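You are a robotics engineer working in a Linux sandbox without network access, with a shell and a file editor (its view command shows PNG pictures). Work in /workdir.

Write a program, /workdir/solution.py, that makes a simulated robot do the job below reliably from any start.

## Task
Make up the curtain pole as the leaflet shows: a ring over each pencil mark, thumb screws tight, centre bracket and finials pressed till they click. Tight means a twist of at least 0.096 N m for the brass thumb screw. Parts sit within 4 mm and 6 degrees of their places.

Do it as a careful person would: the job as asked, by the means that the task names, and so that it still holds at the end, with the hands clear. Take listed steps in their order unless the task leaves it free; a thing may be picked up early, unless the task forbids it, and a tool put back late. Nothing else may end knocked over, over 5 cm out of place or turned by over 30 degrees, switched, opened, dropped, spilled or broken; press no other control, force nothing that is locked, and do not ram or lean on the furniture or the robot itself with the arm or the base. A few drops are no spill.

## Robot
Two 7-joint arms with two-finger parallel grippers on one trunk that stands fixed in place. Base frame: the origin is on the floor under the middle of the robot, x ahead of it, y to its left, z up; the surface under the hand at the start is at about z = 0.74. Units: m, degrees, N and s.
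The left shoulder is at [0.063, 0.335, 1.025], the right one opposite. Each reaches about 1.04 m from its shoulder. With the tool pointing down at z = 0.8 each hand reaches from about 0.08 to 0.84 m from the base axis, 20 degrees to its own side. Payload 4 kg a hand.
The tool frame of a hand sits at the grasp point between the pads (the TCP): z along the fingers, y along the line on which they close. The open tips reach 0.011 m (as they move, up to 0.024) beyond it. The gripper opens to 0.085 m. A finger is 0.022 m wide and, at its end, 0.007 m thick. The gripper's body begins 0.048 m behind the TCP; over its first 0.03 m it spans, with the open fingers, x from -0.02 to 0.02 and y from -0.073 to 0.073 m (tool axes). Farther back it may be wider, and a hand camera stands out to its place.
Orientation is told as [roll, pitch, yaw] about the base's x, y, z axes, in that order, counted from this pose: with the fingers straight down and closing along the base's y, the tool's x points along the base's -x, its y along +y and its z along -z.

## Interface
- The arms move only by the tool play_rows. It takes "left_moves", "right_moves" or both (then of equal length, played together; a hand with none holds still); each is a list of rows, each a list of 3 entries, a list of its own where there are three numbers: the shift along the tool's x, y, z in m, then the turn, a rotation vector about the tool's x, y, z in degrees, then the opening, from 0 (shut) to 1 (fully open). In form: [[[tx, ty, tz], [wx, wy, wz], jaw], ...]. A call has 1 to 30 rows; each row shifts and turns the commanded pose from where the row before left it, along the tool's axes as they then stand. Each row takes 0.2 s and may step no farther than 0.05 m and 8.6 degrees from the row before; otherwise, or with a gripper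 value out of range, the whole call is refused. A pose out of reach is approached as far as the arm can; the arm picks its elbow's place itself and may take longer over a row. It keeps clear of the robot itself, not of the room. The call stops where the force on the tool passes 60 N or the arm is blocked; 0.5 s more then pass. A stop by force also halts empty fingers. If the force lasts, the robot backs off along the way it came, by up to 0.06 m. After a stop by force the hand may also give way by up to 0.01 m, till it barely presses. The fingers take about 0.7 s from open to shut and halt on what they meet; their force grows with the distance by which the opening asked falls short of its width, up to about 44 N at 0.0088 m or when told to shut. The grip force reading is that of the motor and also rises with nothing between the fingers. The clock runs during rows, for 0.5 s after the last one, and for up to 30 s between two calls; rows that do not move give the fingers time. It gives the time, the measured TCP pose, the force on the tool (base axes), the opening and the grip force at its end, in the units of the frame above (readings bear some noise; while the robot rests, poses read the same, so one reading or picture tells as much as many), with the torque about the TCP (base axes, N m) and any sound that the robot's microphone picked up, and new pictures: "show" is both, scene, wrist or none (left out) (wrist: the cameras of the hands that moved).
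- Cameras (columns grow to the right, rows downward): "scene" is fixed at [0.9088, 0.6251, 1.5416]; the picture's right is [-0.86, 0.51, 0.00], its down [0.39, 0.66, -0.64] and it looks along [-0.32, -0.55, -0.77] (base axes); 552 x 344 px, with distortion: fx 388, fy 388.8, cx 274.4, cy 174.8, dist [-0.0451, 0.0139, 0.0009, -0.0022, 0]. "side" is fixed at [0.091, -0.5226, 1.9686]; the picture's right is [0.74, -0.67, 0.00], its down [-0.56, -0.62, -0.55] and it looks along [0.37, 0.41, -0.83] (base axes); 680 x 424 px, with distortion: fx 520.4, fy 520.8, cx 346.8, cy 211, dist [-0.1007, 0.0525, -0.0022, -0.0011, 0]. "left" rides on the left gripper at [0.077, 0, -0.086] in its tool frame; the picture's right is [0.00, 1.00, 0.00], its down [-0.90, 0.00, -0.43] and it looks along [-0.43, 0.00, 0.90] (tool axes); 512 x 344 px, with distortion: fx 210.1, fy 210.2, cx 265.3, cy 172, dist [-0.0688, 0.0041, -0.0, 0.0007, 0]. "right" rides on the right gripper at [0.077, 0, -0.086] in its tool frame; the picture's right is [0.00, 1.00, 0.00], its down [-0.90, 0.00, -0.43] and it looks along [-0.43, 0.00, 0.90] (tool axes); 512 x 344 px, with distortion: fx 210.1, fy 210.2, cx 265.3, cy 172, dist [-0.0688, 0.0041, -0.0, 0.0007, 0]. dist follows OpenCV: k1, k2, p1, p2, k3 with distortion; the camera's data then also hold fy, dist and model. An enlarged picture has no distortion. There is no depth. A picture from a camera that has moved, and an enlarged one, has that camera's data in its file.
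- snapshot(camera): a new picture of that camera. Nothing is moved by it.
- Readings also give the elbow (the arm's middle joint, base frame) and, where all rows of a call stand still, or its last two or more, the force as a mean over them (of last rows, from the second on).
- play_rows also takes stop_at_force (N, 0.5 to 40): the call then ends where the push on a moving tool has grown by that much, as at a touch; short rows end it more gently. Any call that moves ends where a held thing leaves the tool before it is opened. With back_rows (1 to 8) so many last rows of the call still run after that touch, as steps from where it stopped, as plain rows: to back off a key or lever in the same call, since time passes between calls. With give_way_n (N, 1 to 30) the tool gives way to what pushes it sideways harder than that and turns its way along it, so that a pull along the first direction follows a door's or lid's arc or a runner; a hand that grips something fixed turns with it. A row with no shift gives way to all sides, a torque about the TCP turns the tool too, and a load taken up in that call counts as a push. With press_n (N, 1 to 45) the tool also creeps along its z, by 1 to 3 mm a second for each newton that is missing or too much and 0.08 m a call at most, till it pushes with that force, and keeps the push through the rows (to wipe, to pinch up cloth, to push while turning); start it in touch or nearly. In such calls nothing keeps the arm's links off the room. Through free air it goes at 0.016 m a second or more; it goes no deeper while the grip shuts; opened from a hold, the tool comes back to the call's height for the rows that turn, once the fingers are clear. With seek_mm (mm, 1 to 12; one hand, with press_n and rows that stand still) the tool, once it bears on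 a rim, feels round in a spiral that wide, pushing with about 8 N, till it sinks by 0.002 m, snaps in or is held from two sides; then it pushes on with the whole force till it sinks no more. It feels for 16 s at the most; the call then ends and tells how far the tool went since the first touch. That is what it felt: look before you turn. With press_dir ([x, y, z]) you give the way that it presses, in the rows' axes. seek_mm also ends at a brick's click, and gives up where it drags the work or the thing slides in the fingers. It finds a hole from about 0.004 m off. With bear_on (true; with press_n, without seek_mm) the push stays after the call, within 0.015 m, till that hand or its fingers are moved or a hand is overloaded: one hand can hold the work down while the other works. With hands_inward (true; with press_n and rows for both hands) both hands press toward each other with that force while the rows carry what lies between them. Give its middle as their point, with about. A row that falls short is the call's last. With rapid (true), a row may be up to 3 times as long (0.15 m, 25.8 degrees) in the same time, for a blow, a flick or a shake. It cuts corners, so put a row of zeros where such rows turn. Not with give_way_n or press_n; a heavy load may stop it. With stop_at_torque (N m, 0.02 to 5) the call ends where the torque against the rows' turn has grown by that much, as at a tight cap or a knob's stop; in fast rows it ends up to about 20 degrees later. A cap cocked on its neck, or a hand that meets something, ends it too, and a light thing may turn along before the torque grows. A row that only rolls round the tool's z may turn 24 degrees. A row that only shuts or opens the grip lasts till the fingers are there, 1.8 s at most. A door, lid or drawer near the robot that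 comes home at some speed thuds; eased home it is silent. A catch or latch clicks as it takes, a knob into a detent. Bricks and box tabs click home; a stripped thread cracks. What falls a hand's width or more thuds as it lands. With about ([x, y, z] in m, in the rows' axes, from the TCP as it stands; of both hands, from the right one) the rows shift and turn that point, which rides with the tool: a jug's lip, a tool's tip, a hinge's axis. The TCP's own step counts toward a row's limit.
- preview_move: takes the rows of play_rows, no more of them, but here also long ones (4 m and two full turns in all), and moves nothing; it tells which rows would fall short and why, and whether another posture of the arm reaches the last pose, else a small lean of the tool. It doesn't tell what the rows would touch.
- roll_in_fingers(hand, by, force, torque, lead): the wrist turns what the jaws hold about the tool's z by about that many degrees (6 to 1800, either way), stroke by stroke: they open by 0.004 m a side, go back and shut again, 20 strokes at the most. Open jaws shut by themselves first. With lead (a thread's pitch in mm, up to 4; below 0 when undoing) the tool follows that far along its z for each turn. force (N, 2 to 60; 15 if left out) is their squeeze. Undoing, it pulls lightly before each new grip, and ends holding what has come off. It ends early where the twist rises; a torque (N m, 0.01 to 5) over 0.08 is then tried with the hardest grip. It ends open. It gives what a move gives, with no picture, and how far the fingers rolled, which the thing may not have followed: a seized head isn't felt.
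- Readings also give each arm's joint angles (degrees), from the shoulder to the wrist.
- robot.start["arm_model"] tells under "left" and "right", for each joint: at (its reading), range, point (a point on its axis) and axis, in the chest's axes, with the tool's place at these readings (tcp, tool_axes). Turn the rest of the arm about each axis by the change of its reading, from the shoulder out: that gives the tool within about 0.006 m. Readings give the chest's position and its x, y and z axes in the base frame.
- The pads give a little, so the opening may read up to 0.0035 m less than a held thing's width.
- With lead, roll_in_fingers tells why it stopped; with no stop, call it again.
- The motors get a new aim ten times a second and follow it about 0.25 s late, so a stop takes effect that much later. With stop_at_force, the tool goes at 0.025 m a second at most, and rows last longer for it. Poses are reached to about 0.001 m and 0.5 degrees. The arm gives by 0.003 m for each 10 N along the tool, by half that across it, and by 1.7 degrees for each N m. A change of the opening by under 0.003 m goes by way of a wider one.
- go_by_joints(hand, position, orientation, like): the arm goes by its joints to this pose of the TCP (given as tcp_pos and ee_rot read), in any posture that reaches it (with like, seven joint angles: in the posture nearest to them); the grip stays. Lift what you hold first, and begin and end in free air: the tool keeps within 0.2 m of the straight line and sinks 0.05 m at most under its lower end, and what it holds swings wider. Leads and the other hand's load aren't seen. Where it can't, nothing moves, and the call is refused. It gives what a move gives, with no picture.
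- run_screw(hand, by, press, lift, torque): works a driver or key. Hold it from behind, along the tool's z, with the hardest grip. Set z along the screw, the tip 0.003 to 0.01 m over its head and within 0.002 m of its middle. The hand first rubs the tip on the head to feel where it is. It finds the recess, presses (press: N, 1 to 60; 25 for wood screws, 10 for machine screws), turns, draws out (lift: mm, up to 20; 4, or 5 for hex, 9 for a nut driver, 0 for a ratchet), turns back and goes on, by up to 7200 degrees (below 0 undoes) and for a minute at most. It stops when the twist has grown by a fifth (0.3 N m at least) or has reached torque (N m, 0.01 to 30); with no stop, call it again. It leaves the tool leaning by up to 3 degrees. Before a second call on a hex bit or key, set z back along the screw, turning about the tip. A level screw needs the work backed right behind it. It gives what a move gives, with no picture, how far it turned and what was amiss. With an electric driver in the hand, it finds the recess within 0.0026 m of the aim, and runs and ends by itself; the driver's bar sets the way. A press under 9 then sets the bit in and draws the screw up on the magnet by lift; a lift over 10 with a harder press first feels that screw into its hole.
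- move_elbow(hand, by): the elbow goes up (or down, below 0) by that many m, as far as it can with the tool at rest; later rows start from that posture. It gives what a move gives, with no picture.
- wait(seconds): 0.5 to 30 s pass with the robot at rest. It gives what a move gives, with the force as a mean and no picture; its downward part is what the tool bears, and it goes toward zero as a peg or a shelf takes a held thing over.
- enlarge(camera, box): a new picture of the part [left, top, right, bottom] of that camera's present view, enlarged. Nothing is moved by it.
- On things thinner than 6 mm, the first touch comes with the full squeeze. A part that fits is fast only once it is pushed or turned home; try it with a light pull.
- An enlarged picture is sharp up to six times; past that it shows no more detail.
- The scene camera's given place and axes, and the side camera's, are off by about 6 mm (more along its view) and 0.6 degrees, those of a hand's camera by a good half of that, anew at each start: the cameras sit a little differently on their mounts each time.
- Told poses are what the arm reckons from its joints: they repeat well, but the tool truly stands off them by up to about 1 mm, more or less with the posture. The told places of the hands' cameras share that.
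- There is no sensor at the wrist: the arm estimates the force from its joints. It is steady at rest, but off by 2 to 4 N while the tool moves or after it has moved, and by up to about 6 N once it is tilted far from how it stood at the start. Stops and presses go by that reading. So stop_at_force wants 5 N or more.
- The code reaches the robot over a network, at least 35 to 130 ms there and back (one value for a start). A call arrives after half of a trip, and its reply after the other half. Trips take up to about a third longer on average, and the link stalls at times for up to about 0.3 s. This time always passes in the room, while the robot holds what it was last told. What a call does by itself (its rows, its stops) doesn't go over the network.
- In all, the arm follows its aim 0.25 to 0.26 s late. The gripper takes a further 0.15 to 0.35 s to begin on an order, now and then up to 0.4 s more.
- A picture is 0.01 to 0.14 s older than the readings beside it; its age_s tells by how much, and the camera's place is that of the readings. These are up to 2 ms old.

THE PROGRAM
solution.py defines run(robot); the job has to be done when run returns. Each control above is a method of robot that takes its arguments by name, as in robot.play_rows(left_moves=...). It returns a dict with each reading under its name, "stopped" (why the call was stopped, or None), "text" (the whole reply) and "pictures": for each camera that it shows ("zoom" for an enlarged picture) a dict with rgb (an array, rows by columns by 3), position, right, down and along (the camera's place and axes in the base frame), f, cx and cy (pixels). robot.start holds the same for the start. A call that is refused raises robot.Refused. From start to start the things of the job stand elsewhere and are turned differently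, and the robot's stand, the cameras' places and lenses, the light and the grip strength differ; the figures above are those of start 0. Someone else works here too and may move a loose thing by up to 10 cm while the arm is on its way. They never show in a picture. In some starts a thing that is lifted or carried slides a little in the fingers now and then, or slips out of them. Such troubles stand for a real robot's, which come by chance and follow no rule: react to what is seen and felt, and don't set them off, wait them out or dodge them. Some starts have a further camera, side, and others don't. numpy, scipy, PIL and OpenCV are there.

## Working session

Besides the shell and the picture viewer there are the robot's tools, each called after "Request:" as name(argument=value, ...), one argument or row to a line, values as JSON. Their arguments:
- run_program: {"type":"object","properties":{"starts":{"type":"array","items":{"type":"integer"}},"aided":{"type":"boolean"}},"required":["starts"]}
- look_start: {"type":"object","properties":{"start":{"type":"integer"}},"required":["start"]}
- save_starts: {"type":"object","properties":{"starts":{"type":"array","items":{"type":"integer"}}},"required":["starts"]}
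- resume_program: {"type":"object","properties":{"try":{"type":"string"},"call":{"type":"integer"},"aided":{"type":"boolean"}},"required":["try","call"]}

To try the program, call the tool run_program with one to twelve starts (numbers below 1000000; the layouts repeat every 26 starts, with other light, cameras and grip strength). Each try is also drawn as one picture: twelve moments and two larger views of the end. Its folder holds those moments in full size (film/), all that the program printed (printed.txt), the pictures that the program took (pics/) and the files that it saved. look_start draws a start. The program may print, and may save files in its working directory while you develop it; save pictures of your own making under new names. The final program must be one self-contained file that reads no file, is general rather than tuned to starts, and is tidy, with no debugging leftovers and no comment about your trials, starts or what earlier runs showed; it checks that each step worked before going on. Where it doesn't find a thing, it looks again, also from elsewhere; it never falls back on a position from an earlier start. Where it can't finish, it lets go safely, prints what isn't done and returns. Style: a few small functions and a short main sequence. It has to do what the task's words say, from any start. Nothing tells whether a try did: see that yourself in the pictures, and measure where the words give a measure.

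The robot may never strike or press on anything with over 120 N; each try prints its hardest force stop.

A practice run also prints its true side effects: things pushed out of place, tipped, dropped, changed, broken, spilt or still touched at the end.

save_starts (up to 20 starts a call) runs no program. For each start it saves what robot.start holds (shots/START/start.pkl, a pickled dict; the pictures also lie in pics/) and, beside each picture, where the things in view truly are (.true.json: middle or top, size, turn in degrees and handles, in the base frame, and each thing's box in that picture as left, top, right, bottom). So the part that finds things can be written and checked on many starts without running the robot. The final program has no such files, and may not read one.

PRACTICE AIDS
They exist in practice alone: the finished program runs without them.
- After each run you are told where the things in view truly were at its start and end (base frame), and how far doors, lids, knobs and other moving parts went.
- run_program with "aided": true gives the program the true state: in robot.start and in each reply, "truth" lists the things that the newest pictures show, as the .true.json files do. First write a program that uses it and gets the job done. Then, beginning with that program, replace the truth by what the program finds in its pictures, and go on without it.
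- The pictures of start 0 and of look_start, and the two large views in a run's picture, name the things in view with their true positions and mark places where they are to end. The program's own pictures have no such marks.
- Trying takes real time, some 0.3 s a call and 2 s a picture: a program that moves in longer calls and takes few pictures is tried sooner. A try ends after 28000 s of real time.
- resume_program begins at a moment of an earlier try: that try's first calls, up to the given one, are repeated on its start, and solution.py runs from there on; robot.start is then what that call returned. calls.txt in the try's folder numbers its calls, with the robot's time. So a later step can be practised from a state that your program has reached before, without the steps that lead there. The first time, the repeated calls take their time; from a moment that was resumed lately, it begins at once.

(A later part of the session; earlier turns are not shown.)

Request:
run_program(
  starts=[1004,1005,1006,1007],
)

```text
start 1004: the program ran to its end; ended at 2271 s after 1375 calls; force stops 0; side effects: none; picture: runs/044_start1004/film.png
truly, at the start (base frame, m): oak batten middle [0.799, -0.121, 0.758], turned -89.0 degrees; half pole middle [0.579, -0.102, 0.764], turned -175.0 degrees; end bracket middle [0.763, -0.462, 0.779], turned 24.0 degrees; half pole middle [0.631, -0.103, 0.764], turned -175.0 degrees; end bracket middle [0.608, -0.392, 0.779], turned -148.0 degrees; brass curtain ring middle [0.557, 0.299, 0.778], turned -84.0 degrees; brass curtain ring middle [0.56, 0.265, 0.778], turned -84.0 degrees; brass curtain ring middle [0.564, 0.231, 0.778], turned -84.0 degrees; brass curtain ring middle [0.567, 0.197, 0.778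], turned -84.0 degrees; brass curtain ring middle [0.571, 0.164, 0.778], turned -84.0 degrees; brass curtain ring middle [0.574, 0.13, 0.778], turned -84.0 degrees; centre bracket middle [0.694, -0.266, 0.781], turned 53.0 degrees; brass thumb screw middle [0.747, 0.202, 0.751], turned -173.0 degrees; brass ball finial middle [0.72, -0.179, 0.765], turned 85.0 degrees; brass thumb screw middle [0.686, -0.049, 0.751], turned -178.0 degrees; brass ball finial middle [0.554, -0.428, 0.765], turned 89.0 degrees
truly, at the end (base frame, m): oak batten middle [0.802, -0.125, 0.758], turned -89.0 degrees; half pole middle [0.8, -0.015, 0.829], turned -179.0 degrees; end bracket middle [0.806, -0.32, 0.803], turned 91.0 degrees; half pole middle [0.804, -0.235, 0.829], turned 2.0 degrees; end bracket middle [0.798, 0.07, 0.803], turned -89.0 degrees; brass curtain ring middle [0.803, -0.276, 0.818], turned -89.0 degrees; brass curtain ring middle [0.804, -0.232, 0.818], turned -88.0 degrees; brass curtain ring middle [0.803, -0.188, 0.819], turned -89.0 degrees; brass curtain ring middle [0.798, 0.026, 0.818], turned -90.0 degrees; brass curtain ring middle [0.801, -0.017, 0.818], turned -89.0 degrees; brass curtain ring middle [0.801, -0.06, 0.819], turned -89.0 degrees; centre bracket middle [0.802, -0.125, 0.805], turned 91.0 degrees; brass thumb screw middle [0.801, -0.105, 0.849], turned 172.0 degrees; brass ball finial middle [0.806, -0.354, 0.829], turned -178.0 degrees; brass thumb screw middle [0.802, -0.145, 0.849], turned 64.0 degrees; brass ball finial middle [0.798, 0.105, 0.829], turned -179.0 degrees
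right ring 2: stopped (right hand): the held thing left the tool; the commanded pose is now the measured one
right ring 3: stopped (right hand): the held thing left the tool; the commanded pose is now the measured one
left finial: stopped (left hand): the held thing left the tool; the commanded pose is now the measured one
The curtain pole is made up.

start 1005: the program ran to its end; ended at 1748 s after 1111 calls; force stops 0; side effects: none; picture: runs/044_start1005/film.png
truly, at the start (base frame, m): oak batten middle [0.814, 0.037, 0.758], turned -78.0 degrees; half pole middle [0.612, 0.058, 0.764], turned 157.0 degrees; end bracket middle [0.648, -0.151, 0.779], turned 33.0 degrees; half pole middle [0.658, 0.032, 0.764], turned 157.0 degrees; end bracket middle [0.551, -0.102, 0.779], turned -79.0 degrees; brass curtain ring middle [0.556, 0.383, 0.778], turned -83.0 degrees; brass curtain ring middle [0.561, 0.349, 0.778], turned -83.0 degrees; brass curtain ring middle [0.565, 0.315, 0.778], turned -83.0 degrees; brass curtain ring middle [0.569, 0.282, 0.778], turned -83.0 degrees; brass curtain ring middle [0.574, 0.248, 0.778], turned -83.0 degrees; brass curtain ring middle [0.578, 0.214, 0.778], turned -83.0 degrees; centre bracket middle [0.573, -0.475, 0.781], turned 19.0 degrees; brass thumb screw middle [0.715, 0.458, 0.751], turned 70.0 degrees; brass ball finial middle [0.718, -0.256, 0.765], turned -150.0 degrees; brass thumb screw middle [0.642, 0.264, 0.751], turned 57.0 degrees; brass ball finial middle [0.573, -0.26, 0.765], turned -138.0 degrees
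truly, at the end (base frame, m): oak batten middle [0.81, 0.044, 0.758], turned -79.0 degrees; half pole middle [0.832, -0.064, 0.829], turned -167.0 degrees; end bracket middle [0.849, -0.147, 0.803], turned 101.0 degrees; half pole middle [0.789, 0.152, 0.829], turned 10.0 degrees; end bracket middle [0.772, 0.236, 0.803], turned -79.0 degrees; brass curtain ring middle [0.84, -0.104, 0.818], turned -80.0 degrees; brass curtain ring middle [0.782, 0.193, 0.818], turned -77.0 degrees; brass curtain ring middle [0.832, -0.061, 0.818], turned -78.0 degrees; brass curtain ring middle [0.823, -0.018, 0.819], turned -80.0 degrees; brass curtain ring middle [0.789, 0.15, 0.818], turned -77.0 degrees; brass curtain ring middle [0.798, 0.106, 0.819], turned -78.0 degrees; centre bracket middle [0.81, 0.044, 0.805], turned 101.0 degrees; brass thumb screw middle [0.806, 0.064, 0.849], turned 4.0 degrees; brass ball finial middle [0.856, -0.181, 0.829], turned 10.0 degrees; brass thumb screw middle [0.814, 0.025, 0.849], turned 174.0 degrees; brass ball finial middle [0.766, 0.269, 0.829], turned 12.0 degrees
The curtain pole is made up.

start 1006: the program ran to its end; ended at 2462 s after 1437 calls; force stops 0; side effects: none; picture: runs/044_start1006/film.png
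truly, at the start (base frame, m): oak batten middle [0.812, -0.124, 0.758], turned -104.0 degrees; half pole middle [0.576, -0.045, 0.764], turned 178.0 degrees; end bracket middle [0.564, -0.204, 0.779], turned 40.0 degrees; half pole middle [0.628, -0.053, 0.764], turned 178.0 degrees; end bracket middle [0.625, -0.269, 0.779], turned -97.0 degrees; brass curtain ring middle [0.599, 0.322, 0.778], turned -88.0 degrees; brass curtain ring middle [0.6, 0.288, 0.778], turned -88.0 degrees; brass curtain ring middle [0.601, 0.254, 0.778], turned -88.0 degrees; brass curtain ring middle [0.602, 0.22, 0.778], turned -88.0 degrees; brass curtain ring middle [0.603, 0.186, 0.778], turned -88.0 degrees; brass curtain ring middle [0.604, 0.152, 0.778], turned -88.0 degrees; centre bracket middle [0.548, -0.469, 0.781], turned -76.0 degrees; brass thumb screw middle [0.521, 0.258, 0.751], turned 127.0 degrees; brass ball finial middle [0.621, -0.472, 0.765], turned -129.0 degrees; brass thumb screw middle [0.682, -0.025, 0.751], turned 57.0 degrees; brass ball finial middle [0.682, -0.305, 0.765], turned -91.0 degrees
truly, at the end (base frame, m): oak batten middle [0.816, -0.121, 0.758], turned -103.0 degrees; half pole middle [0.842, -0.014, 0.829], turned 166.0 degrees; end bracket middle [0.863, 0.07, 0.803], turned 77.0 degrees; half pole middle [0.791, -0.228, 0.829], turned -12.0 degrees; end bracket middle [0.771, -0.311, 0.803], turned 77.0 degrees; brass curtain ring middle [0.781, -0.268, 0.818], turned -104.0 degrees; brass curtain ring middle [0.792, -0.226, 0.818], turned -104.0 degrees; brass curtain ring middle [0.801, -0.183, 0.819], turned -103.0 degrees; brass curtain ring middle [0.852, 0.027, 0.818], turned -104.0 degrees; brass curtain ring middle [0.842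, -0.018, 0.818], turned -102.0 degrees; brass curtain ring middle [0.831, -0.06, 0.819], turned -102.0 degrees; centre bracket middle [0.816, -0.121, 0.805], turned -103.0 degrees; brass thumb screw middle [0.812, -0.141, 0.849], turned -173.0 degrees; brass ball finial middle [0.763, -0.344, 0.829], turned -14.0 degrees; brass thumb screw middle [0.821, -0.102, 0.849], turned -15.0 degrees; brass ball finial middle [0.871, 0.102, 0.829], turned -14.0 degrees
right half pole: the half pole does not go in
left thumb screw: the thumb screw is not between the fingers
right end bracket: the end bracket has shifted in the fingers
right end bracket: the end bracket is not where it was
The curtain pole is made up.

start 1007: the program ran to its end; ended at 1833 s after 1099 calls; force stops 0; side effects: none; picture: runs/044_start1007/film.png
truly, at the start (base frame, m): oak batten middle [0.791, -0.086, 0.758], turned -92.0 degrees; half pole middle [0.564, -0.11, 0.764], turned -165.0 degrees; end bracket middle [0.69, -0.225, 0.779], turned -164.0 degrees; half pole middle [0.616, -0.102, 0.764], turned -165.0 degrees; end bracket middle [0.542, -0.458, 0.779], turned -162.0 degrees; brass curtain ring middle [0.604, 0.365, 0.778], turned -92.0 degrees; brass curtain ring middle [0.603, 0.331, 0.778], turned -92.0 degrees; brass curtain ring middle [0.602, 0.297, 0.778], turned -92.0 degrees; brass curtain ring middle [0.601, 0.263, 0.778], turned -92.0 degrees; brass curtain ring middle [0.6, 0.229, 0.778], turned -92.0 degrees; brass curtain ring middle [0.598, 0.195, 0.778], turned -92.0 degrees; centre bracket middle [0.654, -0.328, 0.781], turned 24.0 degrees; brass thumb screw middle [0.749, 0.313, 0.751], turned -47.0 degrees; brass ball finial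 middle [0.561, -0.355, 0.765], turned -82.0 degrees; brass thumb screw middle [0.754, 0.264, 0.751], turned -113.0 degrees; brass ball finial middle [0.667, -0.427, 0.765], turned 41.0 degrees
truly, at the end (base frame, m): oak batten middle [0.795, -0.087, 0.758], turned -92.0 degrees; half pole middle [0.799, 0.023, 0.829], turned 178.0 degrees; end bracket middle [0.789, -0.282, 0.803], turned -93.0 degrees; half pole middle [0.791, -0.197, 0.829], turned 177.0 degrees; end bracket middle [0.802, 0.107, 0.803], turned -91.0 degrees; brass curtain ring middle [0.8, 0.02, 0.818], turned -92.0 degrees; brass curtain ring middle [0.802, 0.064, 0.818], turned -94.0 degrees; brass curtain ring middle [0.79, -0.238, 0.818], turned -94.0 degrees; brass curtain ring middle [0.794, -0.15, 0.819], turned -93.0 degrees; brass curtain ring middle [0.792, -0.195, 0.818], turned -94.0 degrees; brass curtain ring middle [0.798, -0.024, 0.819], turned -91.0 degrees; centre bracket middle [0.795, -0.087, 0.805], turned 88.0 degrees; brass thumb screw middle [0.794, -0.107, 0.849], turned -7.0 degrees; brass ball finial middle [0.803, 0.142, 0.829], turned -2.0 degrees; brass thumb screw middle [0.796, -0.067, 0.849], turned -26.0 degrees; brass ball finial middle [0.787, -0.317, 0.829], turned 177.0 degrees
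left end bracket: stopped (left hand): the held thing left the tool; the commanded pose is now the measured one
The curtain pole is made up.
```

View /workdir/runs/044_start1006/film.png

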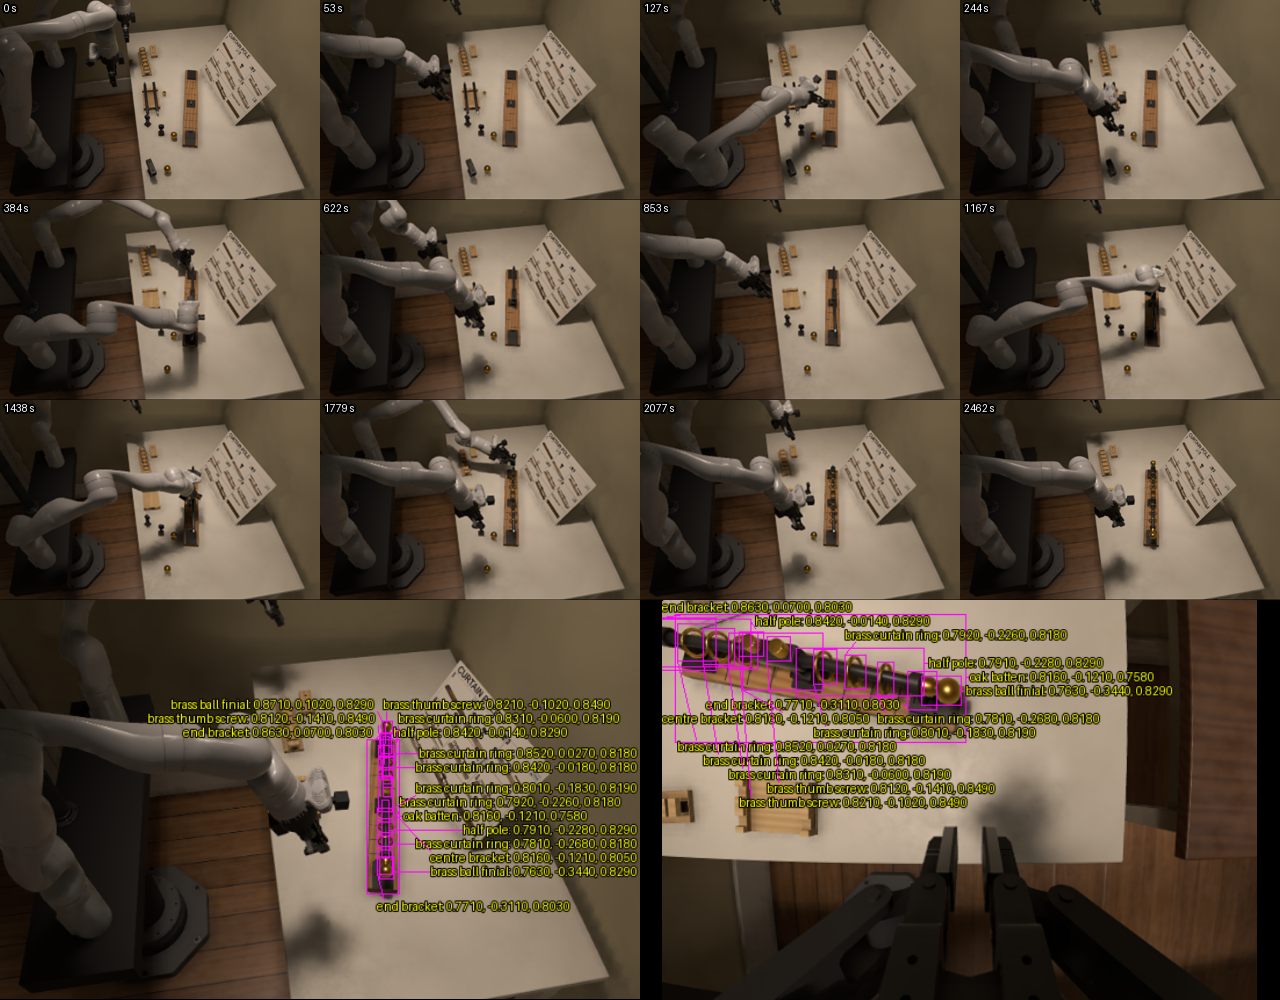

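```bash
cd /workdir; ls runs/044_start1006 | head; cat dev/msheet.py; awk '$1>=125 && $1<=215 {printf "%s:%s ", $1, substr($4,1,2)}' runs/044_start1006/calls.txt
```

```text
calls.txt
film
film.png
pics
printed.txt
solution.py
import sys,cv2,numpy as np,glob,os
run=sys.argv[1]; cols=int(sys.argv[2]); sc=float(sys.argv[3]); ns=[]
have=sorted(int(os.path.basename(f).split('_')[0]) for f in glob.glob(f'/workdir/runs/{run}/pics/*_zoom.png'))
for a in sys.argv[4:]:
    if '-' in a:
        lo,hi=map(int,a.split('-')); ns+=[n for n in have if lo<=n<=hi]
    else: ns.append(int(a))
ims=[]
for n in ns:
    im=cv2.imread(f'/workdir/runs/{run}/pics/{n:03d}_zoom.png'); im=cv2.resize(im,(int(512*sc),int(344*sc)),interpolation=cv2.INTER_AREA); im=(255*(im/255)**0.75).astype('u1')
    cv2.putText(im,str(n),(3,14),0,0.5,(255,0,255),2); ims.append(im)
ims+=[0*ims[0]]*(-len(ims)%cols)
cv2.imwrite('/workdir/pics/m.png',np.vstack([np.hstack(ims[i:i+cols]) for i in range(0,len(ims),cols)]))
125:go 126:en 127:en 128:go 129:go 130:pl 131:en 132:pl 133:pl 134:en 135:pl 136:en 137:pl 138:go 139:go 140:en 141:en 142:pl 143:go 144:pl 145:pl 146:pl 147:en 148:en 149:pl 150:en 151:en 152:pl 153:pl 154:pl 155:pl 156:go 157:go 158:go 159:en 160:en 161:go 162:go 163:pl 164:en 165:pl 166:pl 167:en 168:pl 169:pl 170:pl 171:en 172:pl 173:go 174:go 175:en 176:en 177:pl 178:go 179:pl 180:pl 181:pl 182:en 183:en 184:pl 185:en 186:en 187:pl 188:en 189:en 190:pl 191:pl 192:en 193:en 194:pl 195:en 196:en 197:pl 198:pl 199:en 200:en 201:pl 202:pl 203:pl 204:go 205:go 206:go 207:en 208:go 209:en 210:go 211:en 212:go 213:en 214:go 215:en 
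```

```bash
cd /workdir/dev; python3 msheet.py 044_start1006 4 0.7 175-200
```

```text
(no output)
```

View /workdir/pics/m.png

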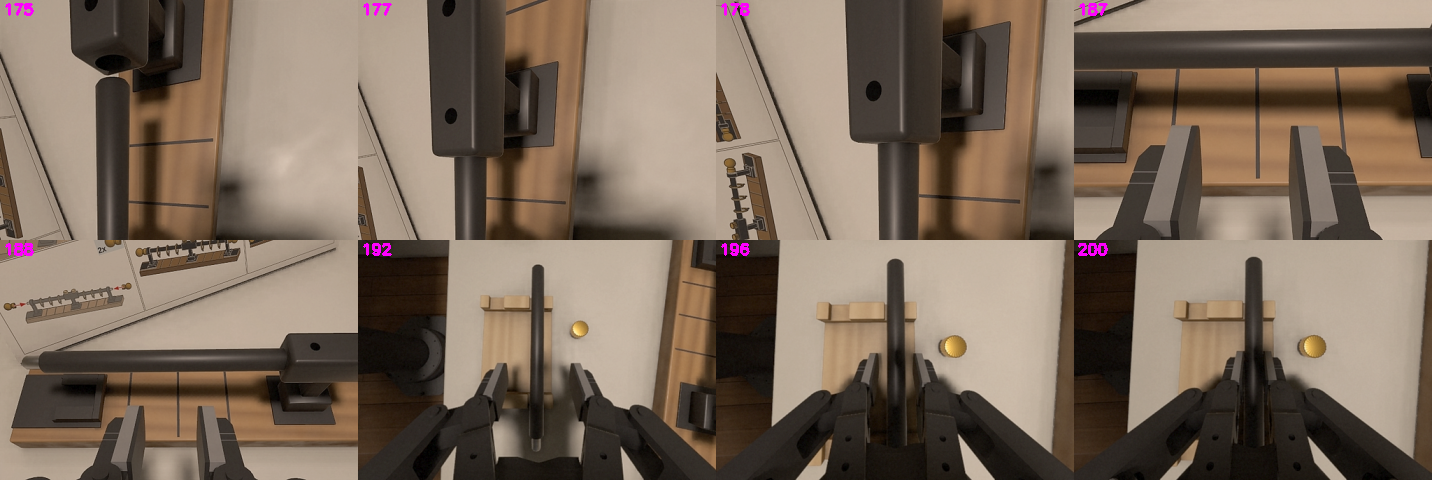

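```bash
cd /workdir/dev; python3 msheet.py 044_start1006 4 0.7 201-236
```

```text
(no output)
```

View /workdir/pics/m.png

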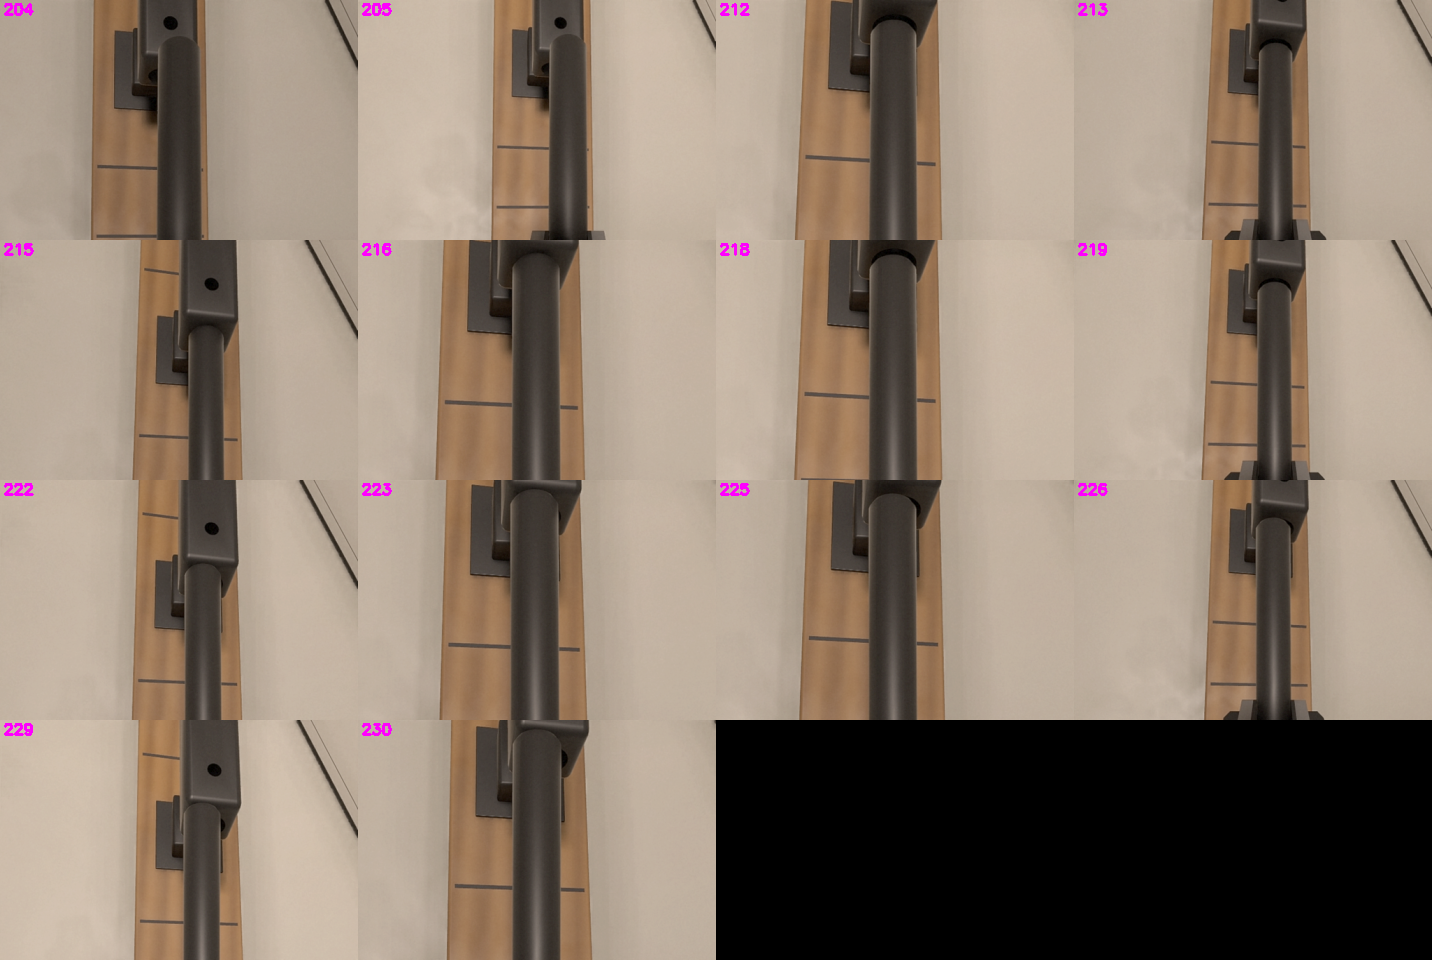

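Request:
run_program(
  starts=[1008,1009,1010,1011],
)

```text
start 1008: the program ran to its end; ended at 2098 s after 1293 calls; force stops 0; side effects: none; picture: runs/045_start1008/film.png
truly, at the start (base frame, m): oak batten middle [0.803, -0.01, 0.758], turned -100.0 degrees; half pole middle [0.58, -0.187, 0.764], turned -146.0 degrees; end bracket middle [0.714, -0.403, 0.779], turned -14.0 degrees; half pole middle [0.627, -0.163, 0.764], turned -146.0 degrees; end bracket middle [0.682, -0.698, 0.779], turned -71.0 degrees; brass curtain ring middle [0.593, 0.183, 0.778], turned -101.0 degrees; brass curtain ring middle [0.587, 0.15, 0.778], turned -101.0 degrees; brass curtain ring middle [0.58, 0.116, 0.778], turned -101.0 degrees; brass curtain ring middle [0.574, 0.083, 0.778], turned -101.0 degrees; brass curtain ring middle [0.568, 0.049, 0.778], turned -101.0 degrees; brass curtain ring middle [0.561, 0.016, 0.778], turned -101.0 degrees; centre bracket middle [0.885, -0.345, 0.781], turned 148.0 degrees; brass thumb screw middle [0.62, 0.345, 0.751], turned -147.0 degrees; brass ball finial middle [0.638, -0.356, 0.765], turned -129.0 degrees; brass thumb screw middle [0.689, 0.129, 0.751], turned -111.0 degrees; brass ball finial middle [0.734, -0.486, 0.765], turned 79.0 degrees
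truly, at the end (base frame, m): oak batten middle [0.803, -0.025, 0.758], turned -100.0 degrees; half pole middle [0.822, 0.084, 0.829], turned 170.0 degrees; end bracket middle [0.837, 0.167, 0.803], turned -99.0 degrees; half pole middle [0.784, -0.133, 0.829], turned -9.0 degrees; end bracket middle [0.769, -0.217, 0.803], turned -100.0 degrees; brass curtain ring middle [0.83, 0.125, 0.818], turned -99.0 degrees; brass curtain ring middle [0.793, -0.087, 0.819], turned -99.0 degrees; brass curtain ring middle [0.822, 0.082, 0.818], turned -98.0 degrees; brass curtain ring middle [0.784, -0.131, 0.818], turned -98.0 degrees; brass curtain ring middle [0.776, -0.174, 0.818], turned -100.0 degrees; brass curtain ring middle [0.815, 0.039, 0.819], turned -99.0 degrees; centre bracket middle [0.803, -0.025, 0.805], turned 80.0 degrees; brass thumb screw middle [0.799, -0.045, 0.849], turned -92.0 degrees; brass ball finial middle [0.842, 0.201, 0.829], turned -10.0 degrees; brass thumb screw middle [0.806, -0.005, 0.849], turned 175.0 degrees; brass ball finial middle [0.763, -0.251, 0.829], turned -9.0 degrees
left thumb screw: stopped (right hand): the held thing left the tool; the commanded pose is now the measured one
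The curtain pole is made up.

start 1009: the program ran to its end; ended at 2125 s after 1223 calls; force stops 0; side effects: none; picture: runs/045_start1009/film.png
truly, at the start (base frame, m): oak batten middle [0.808, 0.001, 0.758], turned -88.0 degrees; half pole middle [0.583, 0.0, 0.764], turned -171.0 degrees; end bracket middle [0.549, -0.234, 0.779], turned -81.0 degrees; half pole middle [0.635, 0.003, 0.764], turned -171.0 degrees; end bracket middle [0.6, -0.505, 0.779], turned 32.0 degrees; brass curtain ring middle [0.581, 0.38, 0.778], turned -83.0 degrees; brass curtain ring middle [0.585, 0.346, 0.778], turned -83.0 degrees; brass curtain ring middle [0.589, 0.312, 0.778], turned -83.0 degrees; brass curtain ring middle [0.593, 0.279, 0.778], turned -83.0 degrees; brass curtain ring middle [0.597, 0.245, 0.778], turned -83.0 degrees; brass curtain ring middle [0.601, 0.211, 0.778], turned -83.0 degrees; centre bracket middle [0.637, -0.361, 0.781], turned -168.0 degrees; brass thumb screw middle [0.787, 0.377, 0.751], turned -120.0 degrees; brass ball finial middle [0.714, -0.051, 0.765], turned 28.0 degrees; brass thumb screw middle [0.712, 0.094, 0.751], turned 30.0 degrees; brass ball finial middle [0.721, -0.34, 0.765], turned -11.0 degrees
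truly, at the end (base frame, m): oak batten middle [0.805, 0.0, 0.758], turned -88.0 degrees; half pole middle [0.801, 0.11, 0.829], turned -179.0 degrees; end bracket middle [0.799, 0.195, 0.803], turned -88.0 degrees; half pole middle [0.808, -0.11, 0.829], turned 3.0 degrees; end bracket middle [0.811, -0.195, 0.803], turned 91.0 degrees; brass curtain ring middle [0.81, -0.152, 0.818], turned -88.0 degrees; brass curtain ring middle [0.807, -0.108, 0.818], turned -87.0 degrees; brass curtain ring middle [0.808, -0.064, 0.819], turned -89.0 degrees; brass curtain ring middle [0.8, 0.15, 0.818], turned -88.0 degrees; brass curtain ring middle [0.801, 0.107, 0.818], turned -88.0 degrees; brass curtain ring middle [0.803, 0.063, 0.819], turned -87.0 degrees; centre bracket middle [0.805, 0.0, 0.805], turned 92.0 degrees; brass thumb screw middle [0.804, 0.02, 0.849], turned -177.0 degrees; brass ball finial middle [0.798, 0.229, 0.829], turned 1.0 degrees; brass thumb screw middle [0.805, -0.02, 0.849], turned -144.0 degrees; brass ball finial middle [0.812, -0.23, 0.829], turned -178.0 degrees
finding the parts: the batten does not look as it should
left thumb screw: the thumb screw is not between the fingers
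The curtain pole is made up.

start 1010: the program ran to its end; ended at 1706 s after 1028 calls; force stops 0; side effects: none; picture: runs/045_start1010/film.png
truly, at the start (base frame, m): oak batten middle [0.856, -0.06, 0.758], turned -87.0 degrees; half pole middle [0.677, 0.058, 0.764], turned -170.0 degrees; end bracket middle [0.732, -0.176, 0.779], turned 91.0 degrees; half pole middle [0.729, 0.061, 0.764], turned -170.0 degrees; end bracket middle [0.595, -0.302, 0.779], turned -69.0 degrees; brass curtain ring middle [0.584, 0.324, 0.778], turned -93.0 degrees; brass curtain ring middle [0.582, 0.29, 0.778], turned -93.0 degrees; brass curtain ring middle [0.58, 0.256, 0.778], turned -93.0 degrees; brass curtain ring middle [0.578, 0.222, 0.778], turned -93.0 degrees; brass curtain ring middle [0.576, 0.188, 0.778], turned -93.0 degrees; brass curtain ring middle [0.574, 0.154, 0.778], turned -93.0 degrees; centre bracket middle [0.73, -0.307, 0.781], turned -31.0 degrees; brass thumb screw middle [0.535, 0.088, 0.751], turned -108.0 degrees; brass ball finial middle [0.622, -0.145, 0.765], turned -8.0 degrees; brass thumb screw middle [0.605, 0.413, 0.751], turned 147.0 degrees; brass ball finial middle [0.551, -0.451, 0.765], turned 22.0 degrees
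truly, at the end (base frame, m): oak batten middle [0.852, -0.073, 0.758], turned -87.0 degrees; half pole middle [0.846, 0.037, 0.829], turned -177.0 degrees; end bracket middle [0.841, 0.122, 0.803], turned 93.0 degrees; half pole middle [0.859, -0.183, 0.829], turned -178.0 degrees; end bracket middle [0.864, -0.267, 0.803], turned -87.0 degrees; brass curtain ring middle [0.86, -0.224, 0.818], turned -88.0 degrees; brass curtain ring middle [0.859, -0.18, 0.818], turned -89.0 degrees; brass curtain ring middle [0.857, -0.136, 0.819], turned -87.0 degrees; brass curtain ring middle [0.844, 0.078, 0.818], turned -85.0 degrees; brass curtain ring middle [0.847, 0.034, 0.818], turned -85.0 degrees; brass curtain ring middle [0.848, -0.01, 0.819], turned -87.0 degrees; centre bracket middle [0.852, -0.073, 0.805], turned -86.0 degrees; brass thumb screw middle [0.851, -0.053, 0.849], turned 149.0 degrees; brass ball finial middle [0.839, 0.156, 0.829], turned -177.0 degrees; brass thumb screw middle [0.853, -0.093, 0.849], turned 119.0 degrees; brass ball finial middle [0.865, -0.302, 0.829], turned -177.0 degrees
The curtain pole is made up.

start 1011: the program ran to its end; ended at 2664 s after 1493 calls; force stops 0; side effects: none; picture: runs/045_start1011/film.png
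truly, at the start (base frame, m): oak batten middle [0.847, -0.044, 0.758], turned -89.0 degrees; half pole middle [0.645, 0.041, 0.764], turned 173.0 degrees; end bracket middle [0.647, -0.362, 0.779], turned 5.0 degrees; half pole middle [0.696, 0.029, 0.764], turned 173.0 degrees; end bracket middle [0.728, -0.333, 0.779], turned 108.0 degrees; brass curtain ring middle [0.639, 0.357, 0.778], turned -101.0 degrees; brass curtain ring middle [0.633, 0.323, 0.778], turned -101.0 degrees; brass curtain ring middle [0.626, 0.29, 0.778], turned -101.0 degrees; brass curtain ring middle [0.62, 0.257, 0.778], turned -101.0 degrees; brass curtain ring middle [0.613, 0.223, 0.778], turned -101.0 degrees; brass curtain ring middle [0.607, 0.19, 0.778], turned -101.0 degrees; centre bracket middle [0.7, -0.591, 0.781], turned -79.0 degrees; brass thumb screw middle [0.72, 0.165, 0.751], turned 178.0 degrees; brass ball finial middle [0.63, -0.274, 0.765], turned -60.0 degrees; brass thumb screw middle [0.822, 0.307, 0.751], turned 13.0 degrees; brass ball finial middle [0.694, -0.161, 0.765], turned -7.0 degrees
truly, at the end (base frame, m): oak batten middle [0.846, -0.053, 0.758], turned -89.0 degrees; half pole middle [0.845, 0.057, 0.829], turned -179.0 degrees; end bracket middle [0.843, 0.142, 0.803], turned 91.0 degrees; half pole middle [0.848, -0.163, 0.829], turned 2.0 degrees; end bracket middle [0.849, -0.248, 0.803], turned 91.0 degrees; brass curtain ring middle [0.846, 0.055, 0.818], turned -88.0 degrees; brass curtain ring middle [0.844, 0.098, 0.818], turned -89.0 degrees; brass curtain ring middle [0.849, -0.159, 0.818], turned -92.0 degrees; brass curtain ring middle [0.848, -0.116, 0.819], turned -91.0 degrees; brass curtain ring middle [0.849, -0.204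, 0.818], turned 90.0 degrees; brass curtain ring middle [0.846, 0.01, 0.819], turned -86.0 degrees; centre bracket middle [0.846, -0.053, 0.805], turned -89.0 degrees; brass thumb screw middle [0.846, -0.033, 0.849], turned 137.0 degrees; brass ball finial middle [0.85, -0.282, 0.829], turned -179.0 degrees; brass thumb screw middle [0.846, -0.073, 0.849], turned -55.0 degrees; brass ball finial middle [0.842, 0.177, 0.829], turned 1.0 degrees
left ring 2: stopped (left hand): the held thing left the tool; the commanded pose is now the measured one
left ring 2: the left hand does not hold the part
left ring 2: the left hand does not hold the part
right ring 3: no good grip on the ring
right ring 3: stopped in row 3 (left hand): the held thing left the tool; the commanded pose is now the measured one
The curtain pole is made up.
```

Request:
run_program(
  starts=[1012,1013,1014,1015],
)

```text
start 1012: the program ran to its end; ended at 1775 s after 1006 calls; force stops 0; side effects: none; picture: runs/046_start1012/film.png
truly, at the start (base frame, m): oak batten middle [0.86, -0.005, 0.758], turned 99.0 degrees; half pole middle [0.634, -0.042, 0.764], turned 177.0 degrees; end bracket middle [0.703, -0.475, 0.779], turned 135.0 degrees; half pole middle [0.686, -0.051, 0.764], turned 177.0 degrees; end bracket middle [0.753, -0.139, 0.779], turned 87.0 degrees; brass curtain ring middle [0.641, 0.353, 0.778], turned -101.0 degrees; brass curtain ring middle [0.635, 0.32, 0.778], turned -101.0 degrees; brass curtain ring middle [0.629, 0.286, 0.778], turned -101.0 degrees; brass curtain ring middle [0.622, 0.253, 0.778], turned -101.0 degrees; brass curtain ring middle [0.616, 0.219, 0.778], turned -101.0 degrees; brass curtain ring middle [0.61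, 0.186, 0.778], turned -101.0 degrees; centre bracket middle [0.798, -0.468, 0.781], turned -171.0 degrees; brass thumb screw middle [0.692, 0.101, 0.751], turned 3.0 degrees; brass ball finial middle [0.657, -0.2, 0.765], turned -94.0 degrees; brass thumb screw middle [0.568, 0.064, 0.751], turned -72.0 degrees; brass ball finial middle [0.746, -0.387, 0.765], turned -139.0 degrees
truly, at the end (base frame, m): oak batten middle [0.857, -0.013, 0.758], turned 99.0 degrees; half pole middle [0.84, 0.097, 0.829], turned -172.0 degrees; end bracket middle [0.887, -0.206, 0.803], turned 98.0 degrees; half pole middle [0.874, -0.122, 0.829], turned 10.0 degrees; end bracket middle [0.828, 0.179, 0.803], turned 98.0 degrees; brass curtain ring middle [0.841, 0.094, 0.818], turned -81.0 degrees; brass curtain ring middle [0.834, 0.137, 0.818], turned -80.0 degrees; brass curtain ring middle [0.882, -0.163, 0.818], turned -82.0 degrees; brass curtain ring middle [0.874, -0.12, 0.818], turned -82.0 degrees; brass curtain ring middle [0.867, -0.076, 0.819], turned -82.0 degrees; brass curtain ring middle [0.848, 0.051, 0.819], turned -80.0 degrees; centre bracket middle [0.857, -0.013, 0.805], turned -81.0 degrees; brass thumb screw middle [0.86, -0.033, 0.849], turned 86.0 degrees; brass ball finial middle [0.822, 0.215, 0.829], turned 8.0 degrees; brass thumb screw middle [0.854, 0.006, 0.849], turned -137.0 degrees; brass ball finial middle [0.892, -0.24, 0.829], turned 9.0 degrees
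right finial: stopped (right hand): the held thing left the tool; the commanded pose is now the measured one
The curtain pole is made up.

start 1013: the program ran to its end; ended at 3025 s after 1663 calls; force stops 0; side effects: none; picture: runs/046_start1013/film.png
truly, at the start (base frame, m): oak batten middle [0.778, -0.028, 0.758], turned -87.0 degrees; half pole middle [0.554, -0.001, 0.764], turned 177.0 degrees; end bracket middle [0.568, -0.449, 0.779], turned -164.0 degrees; half pole middle [0.606, -0.009, 0.764], turned 177.0 degrees; end bracket middle [0.672, -0.026, 0.779], turned 110.0 degrees; brass curtain ring middle [0.58, 0.358, 0.778], turned -87.0 degrees; brass curtain ring middle [0.582, 0.324, 0.778], turned -87.0 degrees; brass curtain ring middle [0.584, 0.29, 0.778], turned -87.0 degrees; brass curtain ring middle [0.586, 0.256, 0.778], turned -87.0 degrees; brass curtain ring middle [0.588, 0.222, 0.778], turned -87.0 degrees; brass curtain ring middle [0.59, 0.188, 0.778], turned -87.0 degrees; centre bracket middle [0.553, -0.318, 0.781], turned -113.0 degrees; brass thumb screw middle [0.659, 0.131, 0.751], turned -166.0 degrees; brass ball finial middle [0.752, -0.332, 0.765], turned 11.0 degrees; brass thumb screw middle [0.725, 0.383, 0.751], turned -146.0 degrees; brass ball finial middle [0.681, -0.201, 0.765], turned 7.0 degrees
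truly, at the end (base frame, m): oak batten middle [0.772, -0.041, 0.758], turned -87.0 degrees; half pole middle [0.766, 0.069, 0.829], turned -178.0 degrees; end bracket middle [0.761, 0.153, 0.803], turned -87.0 degrees; half pole middle [0.779, -0.151, 0.829], turned 5.0 degrees; end bracket middle [0.784, -0.236, 0.803], turned 93.0 degrees; brass curtain ring middle [0.762, 0.11, 0.818], turned -86.0 degrees; brass curtain ring middle [0.778, -0.149, 0.818], turned -87.0 degrees; brass curtain ring middle [0.776, -0.104, 0.819], turned -87.0 degrees; brass curtain ring middle [0.78, -0.193, 0.818], turned -87.0 degrees; brass curtain ring middle [0.766, 0.066, 0.818], turned -85.0 degrees; brass curtain ring middle [0.769, 0.023, 0.819], turned -87.0 degrees; centre bracket middle [0.772, -0.041, 0.805], turned -87.0 degrees; brass thumb screw middle [0.771, -0.021, 0.849], turned 123.0 degrees; brass ball finial middle [0.786, -0.27, 0.829], turned -177.0 degrees; brass thumb screw middle [0.773, -0.061, 0.849], turned -96.0 degrees; brass ball finial middle [0.758, 0.188, 0.829], turned -174.0 degrees
right ring 1: stopped (right hand): the held thing left the tool; the commanded pose is now the measured one
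right ring 3: the right hand does not hold the part
right ring 3: stopped (right hand): the held thing left the tool; the commanded pose is now the measured one
right ring 3: no good grip on the ring
right ring 3: the ring is not between the fingers
right ring 3: the ring is not where it was
right ring 3: the ring is not where it was
right ring 3: the ring is not where it was
right ring 3: the ring is not where it was
The curtain pole is made up.

start 1014: the program ran to its end; ended at 2238 s after 1385 calls; force stops 0; side effects: none; picture: runs/046_start1014/film.png
truly, at the start (base frame, m): oak batten middle [0.783, 0.087, 0.758], turned -91.0 degrees; half pole middle [0.586, -0.022, 0.764], turned -162.0 degrees; end bracket middle [0.855, 0.058, 0.779], turned -6.0 degrees; half pole middle [0.637, -0.011, 0.764], turned -162.0 degrees; end bracket middle [0.644, -0.224, 0.779], turned 24.0 degrees; brass curtain ring middle [0.585, 0.444, 0.778], turned -91.0 degrees; brass curtain ring middle [0.584, 0.41, 0.778], turned -91.0 degrees; brass curtain ring middle [0.584, 0.376, 0.778], turned -91.0 degrees; brass curtain ring middle [0.583, 0.342, 0.778], turned -91.0 degrees; brass curtain ring middle [0.583, 0.308, 0.778], turned -91.0 degrees; brass curtain ring middle [0.582, 0.274, 0.778], turned -91.0 degrees; centre bracket middle [0.661, -0.435, 0.781], turned -133.0 degrees; brass thumb screw middle [0.578, 0.217, 0.751], turned 67.0 degrees; brass ball finial middle [0.704, -0.262, 0.765], turned -95.0 degrees; brass thumb screw middle [0.716, 0.28, 0.751], turned 172.0 degrees; brass ball finial middle [0.764, -0.284, 0.765], turned 104.0 degrees
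truly, at the end (base frame, m): oak batten middle [0.772, 0.089, 0.758], turned -91.0 degrees; half pole middle [0.774, 0.199, 0.829], turned 178.0 degrees; end bracket middle [0.775, 0.284, 0.803], turned 89.0 degrees; half pole middle [0.771, -0.021, 0.829], turned 1.0 degrees; end bracket middle [0.771, -0.106, 0.803], turned 89.0 degrees; brass curtain ring middle [0.772, 0.153, 0.819], turned -91.0 degrees; brass curtain ring middle [0.775, 0.196, 0.818], turned -89.0 degrees; brass curtain ring middle [0.772, -0.018, 0.818], turned -91.0 degrees; brass curtain ring middle [0.772, -0.062, 0.818], turned -93.0 degrees; brass curtain ring middle [0.771, 0.025, 0.819], turned -90.0 degrees; brass curtain ring middle [0.774, 0.24, 0.818], turned -90.0 degrees; centre bracket middle [0.772, 0.089, 0.805], turned -91.0 degrees; brass thumb screw middle [0.772, 0.069, 0.849], turned -121.0 degrees; brass ball finial middle [0.775, 0.318, 0.829], turned 0.0 degrees; brass thumb screw middle [0.772, 0.109, 0.849], turned 177.0 degrees; brass ball finial middle [0.77, -0.14, 0.829], turned 0.0 degrees
left thumb screw: the thumb screw is not between the fingers
left end bracket: the end bracket has shifted in the fingers
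The curtain pole is made up.

start 1015: the program ran to its end; ended at 1737 s after 995 calls; force stops 0; side effects: none; picture: runs/046_start1015/film.png
truly, at the start (base frame, m): oak batten middle [0.775, -0.169, 0.758], turned 91.0 degrees; half pole middle [0.62, -0.084, 0.764], turned -173.0 degrees; end bracket middle [0.665, -0.363, 0.779], turned 57.0 degrees; half pole middle [0.672, -0.083, 0.764], turned -173.0 degrees; end bracket middle [0.692, -0.276, 0.779], turned -36.0 degrees; brass curtain ring middle [0.562, 0.263, 0.778], turned -87.0 degrees; brass curtain ring middle [0.564, 0.229, 0.778], turned -87.0 degrees; brass curtain ring middle [0.565, 0.194, 0.778], turned -87.0 degrees; brass curtain ring middle [0.567, 0.161, 0.778], turned -87.0 degrees; brass curtain ring middle [0.568, 0.127, 0.778], turned -87.0 degrees; brass curtain ring middle [0.57, 0.093, 0.778], turned -87.0 degrees; centre bracket middle [0.658, -0.52, 0.781], turned -145.0 degrees; brass thumb screw middle [0.524, 0.323, 0.751], turned -86.0 degrees; brass ball finial middle [0.569, -0.293, 0.765], turned 135.0 degrees; brass thumb screw middle [0.757, 0.204, 0.751], turned 111.0 degrees; brass ball finial middle [0.571, -0.41, 0.765], turned -113.0 degrees
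truly, at the end (base frame, m): oak batten middle [0.769, -0.172, 0.758], turned 91.0 degrees; half pole middle [0.767, -0.062, 0.829], turned -179.0 degrees; end bracket middle [0.772, -0.367, 0.803], turned -89.0 degrees; half pole middle [0.771, -0.282, 0.829], turned 2.0 degrees; end bracket middle [0.766, 0.022, 0.803], turned -89.0 degrees; brass curtain ring middle [0.766, -0.021, 0.818], turned -89.0 degrees; brass curtain ring middle [0.767, -0.065, 0.818], turned -89.0 degrees; brass curtain ring middle [0.77, -0.235, 0.819], turned -87.0 degrees; brass curtain ring middle [0.771, -0.28, 0.818], turned -88.0 degrees; brass curtain ring middle [0.771, -0.324, 0.818], turned -88.0 degrees; brass curtain ring middle [0.768, -0.109, 0.819], turned -86.0 degrees; centre bracket middle [0.769, -0.172, 0.805], turned -89.0 degrees; brass thumb screw middle [0.768, -0.152, 0.849], turned -99.0 degrees; brass ball finial middle [0.765, 0.057, 0.829], turned -180.0 degrees; brass thumb screw middle [0.769, -0.192, 0.849], turned 82.0 degrees; brass ball finial middle [0.773, -0.402, 0.829], turned -177.0 degrees
The curtain pole is made up.
```

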